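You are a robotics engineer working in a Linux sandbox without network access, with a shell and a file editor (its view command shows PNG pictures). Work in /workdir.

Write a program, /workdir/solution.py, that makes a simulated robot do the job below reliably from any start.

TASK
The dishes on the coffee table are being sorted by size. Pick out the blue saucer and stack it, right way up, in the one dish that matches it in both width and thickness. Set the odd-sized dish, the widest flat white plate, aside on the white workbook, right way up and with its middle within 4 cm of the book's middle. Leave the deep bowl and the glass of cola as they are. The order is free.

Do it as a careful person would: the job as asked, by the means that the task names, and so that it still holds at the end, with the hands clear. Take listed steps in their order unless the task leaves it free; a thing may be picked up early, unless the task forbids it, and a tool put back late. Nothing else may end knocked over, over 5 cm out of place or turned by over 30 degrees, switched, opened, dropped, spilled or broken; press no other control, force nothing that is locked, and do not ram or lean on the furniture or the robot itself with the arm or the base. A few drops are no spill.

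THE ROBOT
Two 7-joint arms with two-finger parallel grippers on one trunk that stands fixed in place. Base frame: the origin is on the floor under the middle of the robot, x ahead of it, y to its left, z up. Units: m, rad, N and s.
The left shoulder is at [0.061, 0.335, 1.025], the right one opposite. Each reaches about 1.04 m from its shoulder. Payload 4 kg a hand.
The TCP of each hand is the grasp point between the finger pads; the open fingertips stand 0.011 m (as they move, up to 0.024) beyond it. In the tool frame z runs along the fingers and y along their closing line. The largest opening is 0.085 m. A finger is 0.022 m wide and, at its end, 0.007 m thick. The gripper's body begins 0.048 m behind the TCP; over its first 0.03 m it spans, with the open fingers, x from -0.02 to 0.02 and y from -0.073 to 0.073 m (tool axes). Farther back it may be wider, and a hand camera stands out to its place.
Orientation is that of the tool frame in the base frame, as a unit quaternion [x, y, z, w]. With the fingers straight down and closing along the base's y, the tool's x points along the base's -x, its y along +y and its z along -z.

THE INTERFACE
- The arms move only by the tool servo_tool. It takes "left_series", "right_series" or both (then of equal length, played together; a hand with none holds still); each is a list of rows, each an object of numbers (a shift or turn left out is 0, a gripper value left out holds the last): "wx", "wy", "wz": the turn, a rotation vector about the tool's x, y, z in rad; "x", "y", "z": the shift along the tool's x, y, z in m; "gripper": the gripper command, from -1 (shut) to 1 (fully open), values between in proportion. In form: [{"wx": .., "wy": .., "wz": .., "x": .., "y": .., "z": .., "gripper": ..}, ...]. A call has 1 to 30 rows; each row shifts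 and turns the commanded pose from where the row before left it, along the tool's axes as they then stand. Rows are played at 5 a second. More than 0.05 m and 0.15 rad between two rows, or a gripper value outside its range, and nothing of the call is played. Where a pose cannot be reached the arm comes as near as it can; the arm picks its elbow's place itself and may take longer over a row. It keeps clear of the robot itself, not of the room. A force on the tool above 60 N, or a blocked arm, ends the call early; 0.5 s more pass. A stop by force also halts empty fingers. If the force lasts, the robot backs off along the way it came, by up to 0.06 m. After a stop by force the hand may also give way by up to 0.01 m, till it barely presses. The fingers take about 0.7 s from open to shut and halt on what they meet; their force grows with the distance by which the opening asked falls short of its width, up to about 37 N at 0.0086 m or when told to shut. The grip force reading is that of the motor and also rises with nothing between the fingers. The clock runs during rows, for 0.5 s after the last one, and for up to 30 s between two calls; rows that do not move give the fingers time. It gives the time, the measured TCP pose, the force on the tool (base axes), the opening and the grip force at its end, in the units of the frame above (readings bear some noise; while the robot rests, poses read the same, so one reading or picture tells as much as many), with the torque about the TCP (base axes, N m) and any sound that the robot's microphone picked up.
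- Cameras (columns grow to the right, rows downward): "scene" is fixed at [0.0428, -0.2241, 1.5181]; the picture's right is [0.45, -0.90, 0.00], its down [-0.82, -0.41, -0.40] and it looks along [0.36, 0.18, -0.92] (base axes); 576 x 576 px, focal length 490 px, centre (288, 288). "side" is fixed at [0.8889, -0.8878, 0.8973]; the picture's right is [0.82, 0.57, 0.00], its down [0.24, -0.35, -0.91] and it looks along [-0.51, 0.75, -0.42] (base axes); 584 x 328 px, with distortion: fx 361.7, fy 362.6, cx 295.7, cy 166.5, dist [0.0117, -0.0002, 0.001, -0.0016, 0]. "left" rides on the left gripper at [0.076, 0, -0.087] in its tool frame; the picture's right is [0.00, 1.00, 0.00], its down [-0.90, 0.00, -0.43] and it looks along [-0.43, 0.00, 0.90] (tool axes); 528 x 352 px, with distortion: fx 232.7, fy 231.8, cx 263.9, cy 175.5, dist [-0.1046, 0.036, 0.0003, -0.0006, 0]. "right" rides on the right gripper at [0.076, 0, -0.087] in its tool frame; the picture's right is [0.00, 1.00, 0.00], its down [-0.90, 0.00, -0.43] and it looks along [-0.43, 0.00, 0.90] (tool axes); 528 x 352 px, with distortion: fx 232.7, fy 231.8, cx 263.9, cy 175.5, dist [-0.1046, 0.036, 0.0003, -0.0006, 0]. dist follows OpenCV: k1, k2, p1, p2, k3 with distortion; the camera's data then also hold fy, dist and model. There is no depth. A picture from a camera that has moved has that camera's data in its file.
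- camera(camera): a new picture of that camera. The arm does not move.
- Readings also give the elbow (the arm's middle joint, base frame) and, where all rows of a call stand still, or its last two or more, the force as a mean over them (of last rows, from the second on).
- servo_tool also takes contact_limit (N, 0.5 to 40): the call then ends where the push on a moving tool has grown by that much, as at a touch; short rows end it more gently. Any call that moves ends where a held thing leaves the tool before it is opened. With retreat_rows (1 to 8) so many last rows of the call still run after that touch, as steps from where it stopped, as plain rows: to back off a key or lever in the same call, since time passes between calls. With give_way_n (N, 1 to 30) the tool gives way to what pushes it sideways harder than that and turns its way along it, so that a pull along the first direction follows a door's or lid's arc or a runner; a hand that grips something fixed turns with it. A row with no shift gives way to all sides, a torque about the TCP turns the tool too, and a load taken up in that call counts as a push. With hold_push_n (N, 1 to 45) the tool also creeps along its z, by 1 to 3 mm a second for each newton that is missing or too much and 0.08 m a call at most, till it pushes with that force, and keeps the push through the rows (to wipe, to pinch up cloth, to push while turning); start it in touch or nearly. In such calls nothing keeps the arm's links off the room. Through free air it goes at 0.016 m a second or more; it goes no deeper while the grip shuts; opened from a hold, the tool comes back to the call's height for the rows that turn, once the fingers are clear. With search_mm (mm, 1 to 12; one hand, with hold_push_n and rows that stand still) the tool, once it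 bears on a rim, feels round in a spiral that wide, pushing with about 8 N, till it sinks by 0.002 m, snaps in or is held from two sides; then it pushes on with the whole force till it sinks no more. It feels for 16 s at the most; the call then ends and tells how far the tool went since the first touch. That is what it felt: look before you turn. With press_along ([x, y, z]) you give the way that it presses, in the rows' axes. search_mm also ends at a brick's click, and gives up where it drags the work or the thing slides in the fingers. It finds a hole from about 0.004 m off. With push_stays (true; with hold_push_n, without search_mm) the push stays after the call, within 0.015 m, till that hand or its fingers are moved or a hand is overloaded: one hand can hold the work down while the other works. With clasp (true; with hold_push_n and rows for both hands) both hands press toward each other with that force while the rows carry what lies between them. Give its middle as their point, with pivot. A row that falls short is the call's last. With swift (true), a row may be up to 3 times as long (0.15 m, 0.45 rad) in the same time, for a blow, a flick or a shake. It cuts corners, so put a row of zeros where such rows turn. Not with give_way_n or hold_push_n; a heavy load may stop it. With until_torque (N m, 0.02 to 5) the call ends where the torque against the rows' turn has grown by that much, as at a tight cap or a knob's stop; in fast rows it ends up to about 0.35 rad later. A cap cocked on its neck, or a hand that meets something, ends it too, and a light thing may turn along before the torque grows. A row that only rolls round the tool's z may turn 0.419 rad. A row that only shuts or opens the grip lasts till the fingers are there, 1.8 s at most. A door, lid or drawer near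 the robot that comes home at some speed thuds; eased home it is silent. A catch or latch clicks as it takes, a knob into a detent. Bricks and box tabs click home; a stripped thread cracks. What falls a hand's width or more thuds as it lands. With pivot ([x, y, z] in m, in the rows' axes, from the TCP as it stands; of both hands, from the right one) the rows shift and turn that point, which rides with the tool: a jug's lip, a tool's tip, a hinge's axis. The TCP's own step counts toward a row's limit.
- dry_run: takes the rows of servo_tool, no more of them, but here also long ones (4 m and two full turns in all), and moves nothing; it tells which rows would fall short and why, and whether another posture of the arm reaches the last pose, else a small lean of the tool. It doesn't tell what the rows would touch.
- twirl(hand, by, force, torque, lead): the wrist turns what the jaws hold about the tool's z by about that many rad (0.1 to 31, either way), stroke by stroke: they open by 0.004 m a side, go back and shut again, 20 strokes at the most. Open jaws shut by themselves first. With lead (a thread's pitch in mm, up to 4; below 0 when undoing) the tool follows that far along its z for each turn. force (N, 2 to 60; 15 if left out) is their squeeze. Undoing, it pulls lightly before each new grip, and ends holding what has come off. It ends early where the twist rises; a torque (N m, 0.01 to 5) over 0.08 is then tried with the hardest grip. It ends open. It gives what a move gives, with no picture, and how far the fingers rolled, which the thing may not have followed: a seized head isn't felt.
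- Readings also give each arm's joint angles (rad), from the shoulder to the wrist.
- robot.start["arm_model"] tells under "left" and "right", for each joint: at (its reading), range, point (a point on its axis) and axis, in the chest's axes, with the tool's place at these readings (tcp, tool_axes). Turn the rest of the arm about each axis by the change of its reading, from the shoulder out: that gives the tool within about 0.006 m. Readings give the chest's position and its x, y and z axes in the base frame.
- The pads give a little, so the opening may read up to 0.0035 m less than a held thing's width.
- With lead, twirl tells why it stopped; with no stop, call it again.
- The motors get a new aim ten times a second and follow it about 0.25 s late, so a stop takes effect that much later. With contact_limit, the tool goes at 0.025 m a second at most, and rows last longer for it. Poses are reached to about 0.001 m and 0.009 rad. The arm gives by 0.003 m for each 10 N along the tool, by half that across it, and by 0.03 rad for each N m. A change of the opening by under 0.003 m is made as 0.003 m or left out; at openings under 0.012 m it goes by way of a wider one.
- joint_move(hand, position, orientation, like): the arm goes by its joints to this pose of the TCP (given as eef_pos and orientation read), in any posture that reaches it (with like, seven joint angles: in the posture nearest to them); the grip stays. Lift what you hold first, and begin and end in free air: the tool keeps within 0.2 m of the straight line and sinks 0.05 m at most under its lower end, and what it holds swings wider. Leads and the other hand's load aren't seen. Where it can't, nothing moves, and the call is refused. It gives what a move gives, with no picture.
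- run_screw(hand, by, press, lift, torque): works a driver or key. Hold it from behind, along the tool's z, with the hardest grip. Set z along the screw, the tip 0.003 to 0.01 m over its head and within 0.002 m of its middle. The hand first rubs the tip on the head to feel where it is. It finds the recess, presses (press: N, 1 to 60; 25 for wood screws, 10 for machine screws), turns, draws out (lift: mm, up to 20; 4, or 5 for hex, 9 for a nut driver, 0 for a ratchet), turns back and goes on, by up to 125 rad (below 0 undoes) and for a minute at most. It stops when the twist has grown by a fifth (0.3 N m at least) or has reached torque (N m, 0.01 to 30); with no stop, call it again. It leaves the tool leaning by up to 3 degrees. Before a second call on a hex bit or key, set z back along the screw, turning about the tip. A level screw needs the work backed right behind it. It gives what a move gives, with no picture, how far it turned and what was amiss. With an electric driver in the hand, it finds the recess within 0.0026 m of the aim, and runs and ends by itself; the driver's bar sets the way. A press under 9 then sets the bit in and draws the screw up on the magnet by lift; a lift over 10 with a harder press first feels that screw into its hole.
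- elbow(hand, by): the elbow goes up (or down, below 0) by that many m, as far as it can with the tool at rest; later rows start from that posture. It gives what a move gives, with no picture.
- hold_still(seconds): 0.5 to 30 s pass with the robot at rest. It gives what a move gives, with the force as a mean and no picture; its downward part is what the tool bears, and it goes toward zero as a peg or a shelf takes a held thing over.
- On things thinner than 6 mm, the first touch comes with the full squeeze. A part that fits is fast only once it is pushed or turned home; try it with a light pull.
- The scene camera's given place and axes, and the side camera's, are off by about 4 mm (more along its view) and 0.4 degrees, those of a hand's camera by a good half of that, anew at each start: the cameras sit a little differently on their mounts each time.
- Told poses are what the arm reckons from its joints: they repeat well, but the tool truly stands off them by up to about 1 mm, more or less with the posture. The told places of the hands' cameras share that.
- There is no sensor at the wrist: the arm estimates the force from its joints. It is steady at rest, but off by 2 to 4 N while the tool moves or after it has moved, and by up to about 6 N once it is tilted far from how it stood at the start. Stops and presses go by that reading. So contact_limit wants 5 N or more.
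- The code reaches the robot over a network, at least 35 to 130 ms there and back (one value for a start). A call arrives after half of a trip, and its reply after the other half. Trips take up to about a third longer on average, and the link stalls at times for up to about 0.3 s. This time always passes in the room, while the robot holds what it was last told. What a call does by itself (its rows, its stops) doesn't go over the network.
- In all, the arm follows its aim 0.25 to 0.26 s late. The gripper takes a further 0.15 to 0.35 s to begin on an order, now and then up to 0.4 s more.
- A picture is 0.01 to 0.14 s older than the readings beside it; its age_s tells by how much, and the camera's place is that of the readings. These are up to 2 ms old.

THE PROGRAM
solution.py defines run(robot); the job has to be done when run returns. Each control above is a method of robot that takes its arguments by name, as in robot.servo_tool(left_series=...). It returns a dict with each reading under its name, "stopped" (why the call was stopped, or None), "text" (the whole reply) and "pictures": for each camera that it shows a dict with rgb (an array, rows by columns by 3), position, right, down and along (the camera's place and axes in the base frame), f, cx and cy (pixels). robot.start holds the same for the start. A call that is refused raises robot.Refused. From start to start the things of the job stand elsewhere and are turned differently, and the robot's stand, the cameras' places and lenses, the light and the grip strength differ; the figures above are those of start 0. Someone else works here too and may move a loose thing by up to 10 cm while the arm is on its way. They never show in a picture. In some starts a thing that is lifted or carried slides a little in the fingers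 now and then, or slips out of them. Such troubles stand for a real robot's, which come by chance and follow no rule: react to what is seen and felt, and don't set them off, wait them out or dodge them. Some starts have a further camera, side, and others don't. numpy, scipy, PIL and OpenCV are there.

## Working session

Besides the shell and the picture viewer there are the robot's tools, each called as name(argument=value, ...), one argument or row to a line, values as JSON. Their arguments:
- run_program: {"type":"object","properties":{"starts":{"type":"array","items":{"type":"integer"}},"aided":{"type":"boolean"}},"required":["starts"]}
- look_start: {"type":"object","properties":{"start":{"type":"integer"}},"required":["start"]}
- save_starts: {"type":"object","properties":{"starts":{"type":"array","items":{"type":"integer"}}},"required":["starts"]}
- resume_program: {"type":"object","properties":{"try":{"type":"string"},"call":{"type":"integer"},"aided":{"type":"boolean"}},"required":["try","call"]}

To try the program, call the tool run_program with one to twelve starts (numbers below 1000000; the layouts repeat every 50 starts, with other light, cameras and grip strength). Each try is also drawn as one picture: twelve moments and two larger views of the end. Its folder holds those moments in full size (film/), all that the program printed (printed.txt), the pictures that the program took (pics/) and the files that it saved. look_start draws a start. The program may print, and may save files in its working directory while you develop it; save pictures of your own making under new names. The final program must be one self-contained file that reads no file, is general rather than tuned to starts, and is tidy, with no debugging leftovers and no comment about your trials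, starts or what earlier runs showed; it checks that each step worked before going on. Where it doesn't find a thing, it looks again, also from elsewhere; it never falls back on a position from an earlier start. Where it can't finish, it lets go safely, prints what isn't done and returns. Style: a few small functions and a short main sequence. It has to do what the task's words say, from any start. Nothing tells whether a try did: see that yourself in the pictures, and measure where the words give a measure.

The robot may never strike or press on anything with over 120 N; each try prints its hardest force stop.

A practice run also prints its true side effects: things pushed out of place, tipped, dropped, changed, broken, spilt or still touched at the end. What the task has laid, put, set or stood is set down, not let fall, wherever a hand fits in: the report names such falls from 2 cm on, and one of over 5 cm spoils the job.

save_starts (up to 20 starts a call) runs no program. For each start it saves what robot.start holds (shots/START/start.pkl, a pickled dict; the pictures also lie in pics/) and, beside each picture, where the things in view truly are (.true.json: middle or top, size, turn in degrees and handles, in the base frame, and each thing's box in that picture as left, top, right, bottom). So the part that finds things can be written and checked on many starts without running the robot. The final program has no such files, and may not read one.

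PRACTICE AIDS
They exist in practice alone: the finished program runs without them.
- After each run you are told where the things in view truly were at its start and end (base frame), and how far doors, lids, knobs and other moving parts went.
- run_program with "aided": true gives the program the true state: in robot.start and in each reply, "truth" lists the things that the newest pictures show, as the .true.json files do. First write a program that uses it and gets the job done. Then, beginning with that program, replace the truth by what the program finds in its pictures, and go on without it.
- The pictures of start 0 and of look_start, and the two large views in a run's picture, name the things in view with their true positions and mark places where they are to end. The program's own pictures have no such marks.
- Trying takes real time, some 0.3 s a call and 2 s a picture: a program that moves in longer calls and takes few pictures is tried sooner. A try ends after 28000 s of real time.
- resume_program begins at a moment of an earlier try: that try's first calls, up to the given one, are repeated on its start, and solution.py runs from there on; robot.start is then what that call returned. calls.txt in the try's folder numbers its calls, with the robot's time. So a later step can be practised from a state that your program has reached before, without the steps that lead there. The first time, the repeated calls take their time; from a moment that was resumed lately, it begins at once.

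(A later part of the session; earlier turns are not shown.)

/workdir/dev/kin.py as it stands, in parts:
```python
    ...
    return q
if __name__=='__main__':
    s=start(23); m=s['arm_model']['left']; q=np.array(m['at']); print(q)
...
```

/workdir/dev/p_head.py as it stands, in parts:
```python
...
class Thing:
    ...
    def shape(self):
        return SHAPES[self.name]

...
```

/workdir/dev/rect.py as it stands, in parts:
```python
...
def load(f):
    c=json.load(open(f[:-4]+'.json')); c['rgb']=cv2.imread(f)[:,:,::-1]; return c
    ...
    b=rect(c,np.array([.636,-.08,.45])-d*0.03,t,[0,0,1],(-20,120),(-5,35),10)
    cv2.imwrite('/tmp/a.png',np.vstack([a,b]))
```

run_program(
  starts=[10,11,12,13,14,15,16,17,18,19,20,21],
  aided=true,
)

```text
start 10: the program ran to its end; ended at 103 s after 69 calls; force stops 0; side effects: none; picture: runs/011_start10/film.png
truly, at the start (base frame, m): saucer middle [0.45, 0.214, 0.466], turned -90.0 degrees; saucer top [0.399, 0.433, 0.456], turned -29.0 degrees; side plate middle [0.45, 0.214, 0.46], turned -90.0 degrees; workbook middle [0.535, -0.135, 0.457], turned -155.0 degrees; glass middle [0.711, 0.615, 0.515], turned -90.0 degrees; cereal bowl middle [0.67, 0.374, 0.484], turned -90.0 degrees; saucer middle [0.399, 0.433, 0.46], turned -29.0 degrees; coffee table middle [0.538, 0.224, 0.225], turned -92.0 degrees
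truly, at the end (base frame, m): saucer middle [0.396, 0.478, 0.466], turned -94.0 degrees; saucer top [0.395, 0.481, 0.456], turned -32.0 degrees; side plate middle [0.534, -0.138, 0.474], turned -91.0 degrees; workbook middle [0.535, -0.135, 0.457], turned -155.0 degrees; saucer middle [0.395, 0.481, 0.46], turned -32.0 degrees; cereal bowl middle [0.67, 0.374, 0.484], turned -90.0 degrees
END 0.0032 0.47600000000000003 0.0032

start 11: the program ran to its end; ended at 101 s after 66 calls; force stops 0; side effects: none; picture: runs/011_start11/film.png
truly, at the start (base frame, m): saucer middle [0.559, -0.08, 0.466], turned -90.0 degrees; saucer top [0.599, 0.281, 0.456], turned 83.0 degrees; side plate middle [0.559, -0.08, 0.46], turned -90.0 degrees; workbook middle [0.656, -0.359, 0.457], turned -12.0 degrees; saucer middle [0.599, 0.281, 0.46], turned 83.0 degrees; cereal bowl middle [0.779, 0.08, 0.484], turned -90.0 degrees; coffee table middle [0.647, -0.07, 0.225], turned -92.0 degrees; glass middle [0.82, 0.321, 0.515], turned -90.0 degrees
truly, at the end (base frame, m): saucer middle [0.597, 0.278, 0.466], turned -90.0 degrees; saucer top [0.6, 0.281, 0.456], turned 84.0 degrees; side plate middle [0.649, -0.352, 0.474], turned -74.0 degrees; workbook middle [0.656, -0.359, 0.457], turned -12.0 degrees; saucer middle [0.6, 0.281, 0.46], turned 84.0 degrees; glass middle [0.82, 0.321, 0.515], turned -90.0 degrees
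END 0.0042 0.47600000000000003 0.0099

start 12: the program ran to its end; ended at 104 s after 66 calls; force stops 0; side effects: none; picture: runs/011_start12/film.png
truly, at the start (base frame, m): saucer middle [0.45, 0.003, 0.466], turned -90.0 degrees; saucer top [0.423, 0.394, 0.456], turned -82.0 degrees; side plate middle [0.45, 0.003, 0.46], turned -90.0 degrees; workbook middle [0.511, -0.26, 0.457], turned 175.0 degrees; coffee table middle [0.538, 0.013, 0.225], turned -92.0 degrees; saucer middle [0.423, 0.394, 0.46], turned -82.0 degrees; cereal bowl middle [0.67, 0.163, 0.484], turned -90.0 degrees; glass middle [0.711, 0.404, 0.515], turned -90.0 degrees
truly, at the end (base frame, m): saucer middle [0.422, 0.396, 0.466], turned -92.0 degrees; saucer top [0.423, 0.394, 0.456], turned -82.0 degrees; side plate middle [0.513, -0.261, 0.474], turned -105.0 degrees; workbook middle [0.511, -0.26, 0.457], turned 175.0 degrees; saucer middle [0.423, 0.394, 0.46], turned -82.0 degrees; glass middle [0.711, 0.404, 0.515], turned -90.0 degrees
END 0.0022 0.47600000000000003 0.0022

start 13: the program ran to its end; ended at 106 s after 66 calls; force stops 0; side effects: none; picture: runs/011_start13/film.png
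truly, at the start (base frame, m): saucer middle [0.531, -0.03, 0.466], turned -90.0 degrees; saucer top [0.537, 0.235, 0.456], turned -87.0 degrees; side plate middle [0.531, -0.03, 0.46], turned -90.0 degrees; workbook middle [0.621, -0.375, 0.457], turned 151.0 degrees; saucer middle [0.537, 0.235, 0.46], turned -87.0 degrees; cereal bowl middle [0.751, 0.13, 0.484], turned -90.0 degrees; coffee table middle [0.619, -0.02, 0.225], turned -92.0 degrees; glass middle [0.792, 0.371, 0.515], turned -90.0 degrees
truly, at the end (base frame, m): saucer middle [0.539, 0.237, 0.466], turned -90.0 degrees; saucer top [0.537, 0.235, 0.456], turned -87.0 degrees; side plate middle [0.621, -0.376, 0.474], turned -90.0 degrees; workbook middle [0.621, -0.375, 0.457], turned 151.0 degrees; saucer middle [0.537, 0.235, 0.46], turned -87.0 degrees; glass middle [0.792, 0.371, 0.515], turned -90.0 degrees
END 0.0028 0.47600000000000003 0.001

start 14: the program ran to its end; ended at 102 s after 65 calls; force stops 0; side effects: none; picture: runs/011_start14/film.png
truly, at the start (base frame, m): saucer middle [0.5, 0.136, 0.466], turned -90.0 degrees; saucer top [0.503, 0.35, 0.456], turned -113.0 degrees; side plate middle [0.5, 0.136, 0.46], turned -90.0 degrees; workbook middle [0.637, -0.186, 0.457], turned 22.0 degrees; saucer middle [0.503, 0.35, 0.46], turned -113.0 degrees; coffee table middle [0.588, 0.146, 0.225], turned -92.0 degrees; cereal bowl middle [0.72, 0.296, 0.484], turned -90.0 degrees
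truly, at the end (base frame, m): saucer middle [0.5, 0.347, 0.466], turned -89.0 degrees; saucer top [0.503, 0.35, 0.456], turned -113.0 degrees; side plate middle [0.637, -0.186, 0.474], turned -105.0 degrees; workbook middle [0.637, -0.186, 0.457], turned 22.0 degrees; saucer middle [0.503, 0.35, 0.46], turned -113.0 degrees; cereal bowl middle [0.72, 0.296, 0.484], turned -90.0 degrees; glass middle [0.761, 0.537, 0.515], turned -90.0 degrees
END 0.0042 0.47600000000000003 0.0

start 15: the program ran to its end; ended at 101 s after 66 calls; force stops 0; side effects: none; picture: runs/011_start15/film.png
truly, at the start (base frame, m): saucer middle [0.573, -0.03, 0.466], turned -90.0 degrees; saucer top [0.57, 0.25, 0.456], turned -103.0 degrees; side plate middle [0.573, -0.03, 0.46], turned -90.0 degrees; workbook middle [0.609, -0.319, 0.457], turned 0.0 degrees; saucer middle [0.57, 0.25, 0.46], turned -103.0 degrees; cereal bowl middle [0.793, 0.13, 0.484], turned -90.0 degrees; coffee table middle [0.661, -0.02, 0.225], turned -92.0 degrees; glass middle [0.834, 0.371, 0.515], turned -90.0 degrees
truly, at the end (base frame, m): saucer middle [0.57, 0.248, 0.466], turned -90.0 degrees; saucer top [0.57, 0.25, 0.456], turned -103.0 degrees; side plate middle [0.609, -0.317, 0.474], turned -89.0 degrees; workbook middle [0.609, -0.319, 0.457], turned 0.0 degrees; saucer middle [0.57, 0.25, 0.46], turned -103.0 degrees; glass middle [0.834, 0.371, 0.515], turned -90.0 degrees
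END 0.002 0.47600000000000003 0.002

start 16: the program ran to its end; ended at 102 s after 66 calls; force stops 0; side effects: none; picture: runs/011_start16/film.png
truly, at the start (base frame, m): saucer middle [0.45, 0.038, 0.466], turned -90.0 degrees; saucer top [0.46, 0.403, 0.456], turned 25.0 degrees; side plate middle [0.45, 0.038, 0.46], turned -90.0 degrees; workbook middle [0.514, -0.295, 0.457], turned 58.0 degrees; saucer middle [0.46, 0.403, 0.46], turned 25.0 degrees; cereal bowl middle [0.67, 0.198, 0.484], turned -90.0 degrees; glass middle [0.711, 0.439, 0.515], turned -90.0 degrees; coffee table middle [0.538, 0.048, 0.225], turned -92.0 degrees
truly, at the end (base frame, m): saucer middle [0.461, 0.399, 0.466], turned -92.0 degrees; saucer top [0.46, 0.403, 0.456], turned 25.0 degrees; side plate middle [0.515, -0.296, 0.474], turned -104.0 degrees; workbook middle [0.514, -0.295, 0.457], turned 58.0 degrees; saucer middle [0.46, 0.403, 0.46], turned 25.0 degrees; glass middle [0.711, 0.439, 0.515], turned -90.0 degrees
END 0.0041 0.47600000000000003 0.0014

start 17: the program ran to its end; ended at 100 s after 66 calls; force stops 0; side effects: none; picture: runs/011_start17/film.png
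truly, at the start (base frame, m): saucer middle [0.323, 0.02, 0.466], turned -90.0 degrees; saucer top [0.422, 0.416, 0.456], turned -171.0 degrees; side plate middle [0.323, 0.02, 0.46], turned -90.0 degrees; workbook middle [0.345, -0.252, 0.457], turned -173.0 degrees; cereal bowl middle [0.543, 0.18, 0.484], turned -90.0 degrees; glass middle [0.584, 0.421, 0.515], turned -90.0 degrees; saucer middle [0.422, 0.416, 0.46], turned -171.0 degrees; coffee table middle [0.411, 0.03, 0.225], turned -92.0 degrees
truly, at the end (base frame, m): saucer middle [0.422, 0.413, 0.466], turned -104.0 degrees; saucer top [0.422, 0.416, 0.456], turned -171.0 degrees; side plate middle [0.346, -0.254, 0.474], turned -90.0 degrees; workbook middle [0.345, -0.252, 0.457], turned -173.0 degrees; glass middle [0.584, 0.421, 0.515], turned -90.0 degrees; saucer middle [0.422, 0.416, 0.46], turned -171.0 degrees; cereal bowl middle [0.543, 0.18, 0.484], turned -90.0 degrees
END 0.003 0.47600000000000003 0.0022

start 18: the program ran to its end; ended at 108 s after 66 calls; force stops 0; side effects: none; picture: runs/011_start18/film.png
truly, at the start (base frame, m): saucer middle [0.5, -0.14, 0.466], turned -90.0 degrees; saucer top [0.443, 0.254, 0.456], turned -165.0 degrees; side plate middle [0.5, -0.14, 0.46], turned -90.0 degrees; workbook middle [0.613, -0.462, 0.457], turned -45.0 degrees; cereal bowl middle [0.72, 0.02, 0.484], turned -90.0 degrees; glass middle [0.761, 0.261, 0.515], turned -90.0 degrees; saucer middle [0.443, 0.254, 0.46], turned -165.0 degrees; coffee table middle [0.588, -0.13, 0.225], turned -92.0 degrees
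truly, at the end (base frame, m): saucer middle [0.442, 0.255, 0.466], turned -90.0 degrees; saucer top [0.443, 0.254, 0.456], turned -164.0 degrees; side plate middle [0.612, -0.46, 0.474], turned -88.0 degrees; workbook middle [0.613, -0.462, 0.457], turned -45.0 degrees; saucer middle [0.443, 0.254, 0.46], turned -164.0 degrees; glass middle [0.761, 0.261, 0.515], turned -90.0 degrees
END 0.0014 0.47600000000000003 0.0022

start 19: the program ran to its end; ended at 156 s after 126 calls; force stops 0; side effects: saucer was dropped, not set down; picture: runs/011_start19/film.png
truly, at the start (base frame, m): saucer middle [0.338, -0.03, 0.466], turned -90.0 degrees; saucer top [0.298, 0.359, 0.456], turned 1.0 degrees; side plate middle [0.338, -0.03, 0.46], turned -90.0 degrees; workbook middle [0.388, -0.372, 0.457], turned 25.0 degrees; glass middle [0.599, 0.371, 0.515], turned -90.0 degrees; cereal bowl middle [0.558, 0.13, 0.484], turned -90.0 degrees; saucer middle [0.298, 0.359, 0.46], turned 1.0 degrees; coffee table middle [0.426, -0.02, 0.225], turned -92.0 degrees
truly, at the end (base frame, m): saucer middle [0.417, -0.196, 0.463], turned -99.0 degrees; saucer top [0.298, 0.359, 0.456], turned 1.0 degrees; side plate middle [0.337, -0.03, 0.46], turned -89.0 degrees; workbook middle [0.388, -0.374, 0.457], turned 24.0 degrees; glass middle [0.599, 0.371, 0.515], turned -90.0 degrees; saucer middle [0.298, 0.359, 0.46], turned 1.0 degrees; cereal bowl middle [0.558, 0.13, 0.484], turned -90.0 degrees
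TROUBLE empty
TROUBLE moved
TROUBLE the right hand did not get there: stopped in row 5 (right hand): the held thing left the tool; the commanded pose is now the measured one
TROUBLE the right hand did not get there: out of reach
TROUBLE moved
TROUBLE the right hand did not get there: stopped in row 6 (right hand): the held thing left the tool; the commanded pose is now the measured one
END 0.5676 0.47300000000000003 0.3478

start 20: the program ran to its end; ended at 104 s after 66 calls; force stops 0; side effects: none; picture: runs/011_start20/film.png
truly, at the start (base frame, m): saucer middle [0.5, -0.089, 0.466], turned -90.0 degrees; saucer top [0.453, 0.266, 0.456], turned -93.0 degrees; side plate middle [0.5, -0.089, 0.46], turned -90.0 degrees; workbook middle [0.55, -0.377, 0.457], turned -78.0 degrees; saucer middle [0.453, 0.266, 0.46], turned -93.0 degrees; cereal bowl middle [0.72, 0.071, 0.484], turned -90.0 degrees; coffee table middle [0.588, -0.079, 0.225], turned -92.0 degrees; glass middle [0.761, 0.312, 0.515], turned -90.0 degrees
truly, at the end (base frame, m): saucer middle [0.454, 0.268, 0.466], turned -76.0 degrees; saucer top [0.453, 0.266, 0.456], turned -93.0 degrees; side plate middle [0.55, -0.376, 0.474], turned -90.0 degrees; workbook middle [0.55, -0.377, 0.457], turned -78.0 degrees; saucer middle [0.453, 0.266, 0.46], turned -93.0 degrees; glass middle [0.761, 0.312, 0.515], turned -90.0 degrees
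END 0.0022 0.47600000000000003 0.001

start 21: the program ran to its end; ended at 100 s after 66 calls; force stops 0; side effects: none; picture: runs/011_start21/film.png
truly, at the start (base frame, m): saucer middle [0.389, -0.03, 0.466], turned -90.0 degrees; saucer top [0.425, 0.373, 0.456], turned -171.0 degrees; side plate middle [0.389, -0.03, 0.46], turned -90.0 degrees; workbook middle [0.548, -0.323, 0.457], turned 75.0 degrees; saucer middle [0.425, 0.373, 0.46], turned -171.0 degrees; cereal bowl middle [0.609, 0.13, 0.484], turned -90.0 degrees; glass middle [0.65, 0.371, 0.515], turned -90.0 degrees; coffee table middle [0.477, -0.02, 0.225], turned -92.0 degrees
truly, at the end (base frame, m): saucer middle [0.426, 0.369, 0.466], turned -90.0 degrees; saucer top [0.424, 0.373, 0.456], turned -173.0 degrees; side plate middle [0.549, -0.324, 0.474], turned -90.0 degrees; workbook middle [0.548, -0.323, 0.457], turned 75.0 degrees; saucer middle [0.424, 0.373, 0.46], turned -173.0 degrees; glass middle [0.65, 0.371, 0.515], turned -90.0 degrees
END 0.0045 0.47600000000000003 0.0014
```

```bash
cd /workdir/runs; cat 011_start19/log.txt | cut -c1-190; for i in 10 11 12 13 14 15 16 17 18 20 21; do echo == $i; grep -E "plan|standoff .* .*>|inhand|False|survey .*>|white saucer|workbook" 011_start$i/log.txt | cut -c1-150 | tr '\n' '|'; echo; done
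```

```text
   0.0 
   0.0 start
   8.2 survey
plan blue saucer right 1 90
  15.7 standoff right
  17.9 down
  24.6 in True bite 0.020 err [ 0.0002 -0.0018 -0.0003  0.      0.001 ] blue saucer->[ 0.337 -0.025  0.466] tilt 0
  25.7 shut gap 0.012 32.9 blue saucer->[ 0.337 -0.02   0.467] tilt 1
TROUBLE empty
  25.7 trouble right
post [ 0.42 -0.35  0.85  1.57  1.57] [-0.408  0.468 -0.476  2.065  0.34   0.682  2.848]
  31.9 survey blue saucer->[ 0.418 -0.334  0.759] tilt 72
plan blue saucer right -1 -75
  39.6 standoff right blue saucer->[ 0.417 -0.433  0.474] tilt 0
TROUBLE moved
  39.6 trouble right
post [ 0.42 -0.35  0.85 -1.57  1.57] [-0.429  0.475 -0.506  2.063  0.36   0.688  2.831]
  46.3 survey
plan blue saucer right -1 -75
  53.7 standoff right
  56.0 down
  62.6 in True bite 0.020 err [ 0.001  -0.0002 -0.0001  0.0045 -0.0024] blue saucer->[ 0.42  -0.442  0.474] tilt 0
  64.0 shut gap 0.0083 32.8 blue saucer->[ 0.422 -0.446  0.476] tilt 5
  67.4 lifted right blue saucer->[ 0.423 -0.448  0.5  ] tilt 14
   inhand [ 0.0009 -0.0007 -0.0001] 0.0019
TROUBLE the right hand did not get there: stopped in row 5 (right hand): the held thing left the tool; the commanded pose is now the measured one
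  69.1 trouble right blue saucer->[ 0.42  -0.437  0.474] tilt 0
post [ 0.42 -0.35  0.85 -1.57  1.57] [-0.51   0.504 -0.62   2.056  0.44   0.714  2.747]
  76.9 survey
plan blue saucer right -1 -75
  84.5 standoff right
  86.7 down
  93.3 in True bite 0.020 err [0.0007 0.0005 0.0009 0.0023 0.0028] blue saucer->[ 0.423 -0.445  0.474] tilt 0
  94.5 shut gap 0.008 32.8 blue saucer->[ 0.424 -0.45   0.476] tilt 5
  97.9 lifted right blue saucer->[ 0.423 -0.45   0.5  ] tilt 14
   inhand [-0.0012  0.0006 -0.0033] 0.0024
TROUBLE the right hand did not get there: out of reach
 101.2 trouble right blue saucer->[ 0.4   -0.311  0.512] tilt 12
still holding
post [ 0.42 -0.35  0.85 -1.57  1.57] [-0.592  0.541 -0.745  2.054  0.539  0.747  2.653]
 108.5 survey blue saucer->[ 0.418 -0.362  0.769] tilt 71
plan blue saucer right -1 -75
 116.2 standoff right blue saucer->[ 0.417 -0.212  0.467] tilt 14
TROUBLE moved
 116.2 trouble right
post [ 0.42 -0.35  0.85 -1.58  1.57] [-0.581  0.534 -0.723  2.054  0.518  0.74   2.669]
 124.8 survey
plan blue saucer right 1 60
 133.0 standoff right
 135.2 down
 141.2 in True bite 0.011 err [ 0.0006 -0.0002  0.0005 -0.0036 -0.0024] blue saucer->[ 0.415 -0.199  0.464] tilt 8
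 142.6 shut gap 0.0067 32.8 blue saucer->[ 0.418 -0.196  0.467] tilt 4
 146.0 lifted right blue saucer->[ 0.422 -0.199  0.477] tilt 17 workbook->[ 0.388 -0.374  0.457] tilt 0
   inhand [ 0.0019 -0.0079  0.0085] 0.0024
TROUBLE the right hand did not get there: stopped in row 6 (right hand): the held thing left the tool; the commanded pose is now the measured one
 147.8 trouble right blue saucer->[ 0.417 -0.196  0.463] tilt 6
post [ 0.42 -0.35  0.85  1.58  1.57] [-0.464  0.487 -0.559  2.059  0.398  0.703  2.801]
END 0.5676 0.47300000000000003 0.3478
== 10
plan blue saucer right 1 75|   inhand [ 0.      0.     -0.0035] 0.0028|  34.5 hover right blue saucer->[0.402 0.434 0.512] tilt 13 white saucer->[0.395 0.481 0.46 ] tilt 0|   inhand [-0.0018 -0.0008 -0.0007] 0.0028|   inhand [-0.0018 -0.0013 -0.0006] 0.0028|plan plate left -1 -90|   inhand [-0.0006  0.0002 -0.0009] 0.0048|   inhand [-0.0006  0.001  -0.0004] 0.0048|
== 11
plan blue saucer right 1 60|   inhand [-0.0002  0.0015 -0.0032] 0.0023|   inhand [-0.0001  0.0006  0.0024] 0.002|plan plate left -1 -60|   inhand [ 0.0004 -0.0013 -0.0035] 0.004|   inhand [ 0.0001 -0.0034 -0.0083] 0.0044|
== 12
plan blue saucer right 1 75|   inhand [-0.0008  0.0004 -0.0042] 0.0032|   inhand [ 0.0011 -0.0023  0.0069] 0.0016|plan plate left -1 -75|   inhand [ 0.0012 -0.0002 -0.0026] 0.0043|   inhand [ 0.0009 -0.0007 -0.0017] 0.0043|
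== 13
plan blue saucer right 1 60|   inhand [ 0.0003  0.0003 -0.0045] 0.0028|   inhand [ 0.     -0.001   0.0022] 0.0021|plan plate left -1 -60|   inhand [-0.0005  0.0005 -0.0026] 0.0039|   inhand [-0.0002 -0.     -0.0023] 0.0039|
== 14
plan blue saucer right 1 60|   inhand [ 0.0001  0.0003 -0.0049] 0.0029|   inhand [ 0.0004  0.0002 -0.0052] 0.0029|plan plate left -1 -60|   inhand [-0.      0.0005 -0.0033] 0.0041|   inhand [ 0.0001 -0.0007 -0.003 ] 0.0041|
== 15
plan blue saucer right 1 60|   inhand [ 0.0006  0.0008 -0.0042] 0.0027|   inhand [-0.0004 -0.0008  0.0027] 0.002|plan plate left -1 -60|   inhand [ 0.0003 -0.0003 -0.0024] 0.0043|   inhand [ 0.0003 -0.0042 -0.0023] 0.0047|
== 16
plan blue saucer right 1 75|   inhand [-0.0006  0.0002 -0.0037] 0.0026|   inhand [-0.0004  0.0007 -0.0043] 0.0026|plan plate left -1 -75|   inhand [ 0.0003 -0.0002 -0.0021] 0.0043|   inhand [ 0.0023 -0.0012 -0.002 ] 0.0043|
== 17
plan blue saucer right 1 90|   inhand [ 0.0007  0.0003 -0.0043] 0.0032|   inhand [ 0.0008  0.0005 -0.0038] 0.0032|plan plate left -1 -90|   inhand [-0.0007  0.0013 -0.0014] 0.0048|   inhand [-0.0009  0.0006 -0.0022] 0.0048|
== 18
plan blue saucer right 1 90|   inhand [ 0.0004  0.0001 -0.0031] 0.0031|   inhand [ 0.0003 -0.001   0.0032] 0.0028|  40.5 set True err [-0.0006  0.0008  0.0004  0.0052 -0.0041] blue saucer->[0.442 0.26  0.471] tilt 9 white saucer->[0.443 0.255 0.462] tilt 3|  41.7 open blue saucer->[0.442 0.258 0.469] tilt 5 white saucer->[0.443 0.254 0.46 ] tilt 0|plan plate left -1 -60|   inhand [-0.0012 -0.0005 -0.0028] 0.004|   inhand [ 0.0008 -0.0031 -0.0053] 0.0043|
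== 20
plan blue saucer right 1 60|   inhand [ 0.0002 -0.0009 -0.0047] 0.0029|   inhand [-0.001  -0.0016  0.0032] 0.0019|plan plate left -1 -60|   inhand [-0.0007 -0.0016 -0.0027] 0.0045|   inhand [-0.0006 -0.0048 -0.0021] 0.0048|
== 21
plan blue saucer right 1 75|   inhand [-0.0007  0.0004 -0.0039] 0.0032|   inhand [-0.0013 -0.0002 -0.0041] 0.0032|plan plate left -1 -90|   inhand [ 0.0004  0.0004 -0.0016] 0.0048|   inhand [ 0.      0.0002 -0.0021] 0.0048|
```

View /workdir/runs/011_start19/film.png

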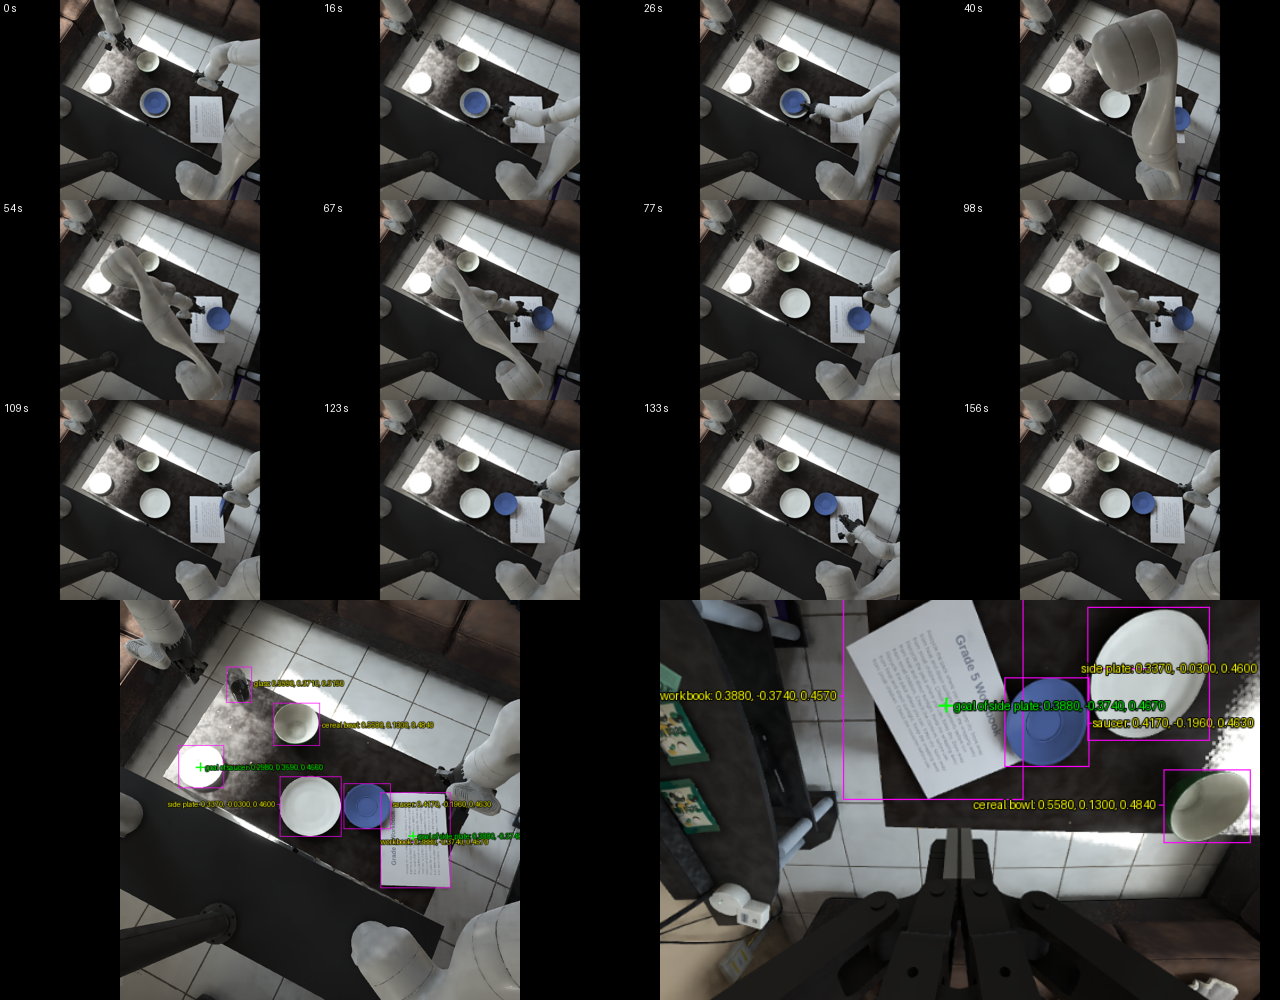

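```bash
cd /workdir/dev; cat > looks.py <<'E'
import pickle,glob,sys,cv2,numpy as np
def looks(run): return [pickle.load(open(f,'rb')) for f in sorted(glob.glob(f'/workdir/runs/{run}/look*.pkl'))]
def tile(ims,cols):
    h=max(i.shape[0] for i in ims); w=max(i.shape[1] for i in ims)
    ims=[cv2.copyMakeBorder(i,0,h-i.shape[0],0,w-i.shape[1],0) for i in ims]
    while len(ims)%cols: ims.append(ims[0]*0)
    return np.vstack([np.hstack(ims[k:k+cols]) for k in range(0,len(ims),cols)])
if __name__=='__main__':
    L=looks(sys.argv[1]); rows=[]
    for k in map(int,sys.argv[2:]):
        l=L[k]; ims=[cv2.resize(l['pics']['scene']['rgb'],(352,352),interpolation=cv2.INTER_AREA),l['pics']['left']['rgb'],l['pics']['right']['rgb']]
        im=np.ascontiguousarray(np.hstack(ims)[:,:,::-1]); cv2.putText(im,l['tag'],(5,18),0,.6,(0,255,255),1); rows.append(im)
    cv2.imwrite('/tmp/a.png',np.vstack(rows))
E
python looks.py 011_start12 1 2 4 8; cp /tmp/a.png /tmp/b.png; python looks.py 010_start8 1 3 4 9
```

```text
(no output)
```

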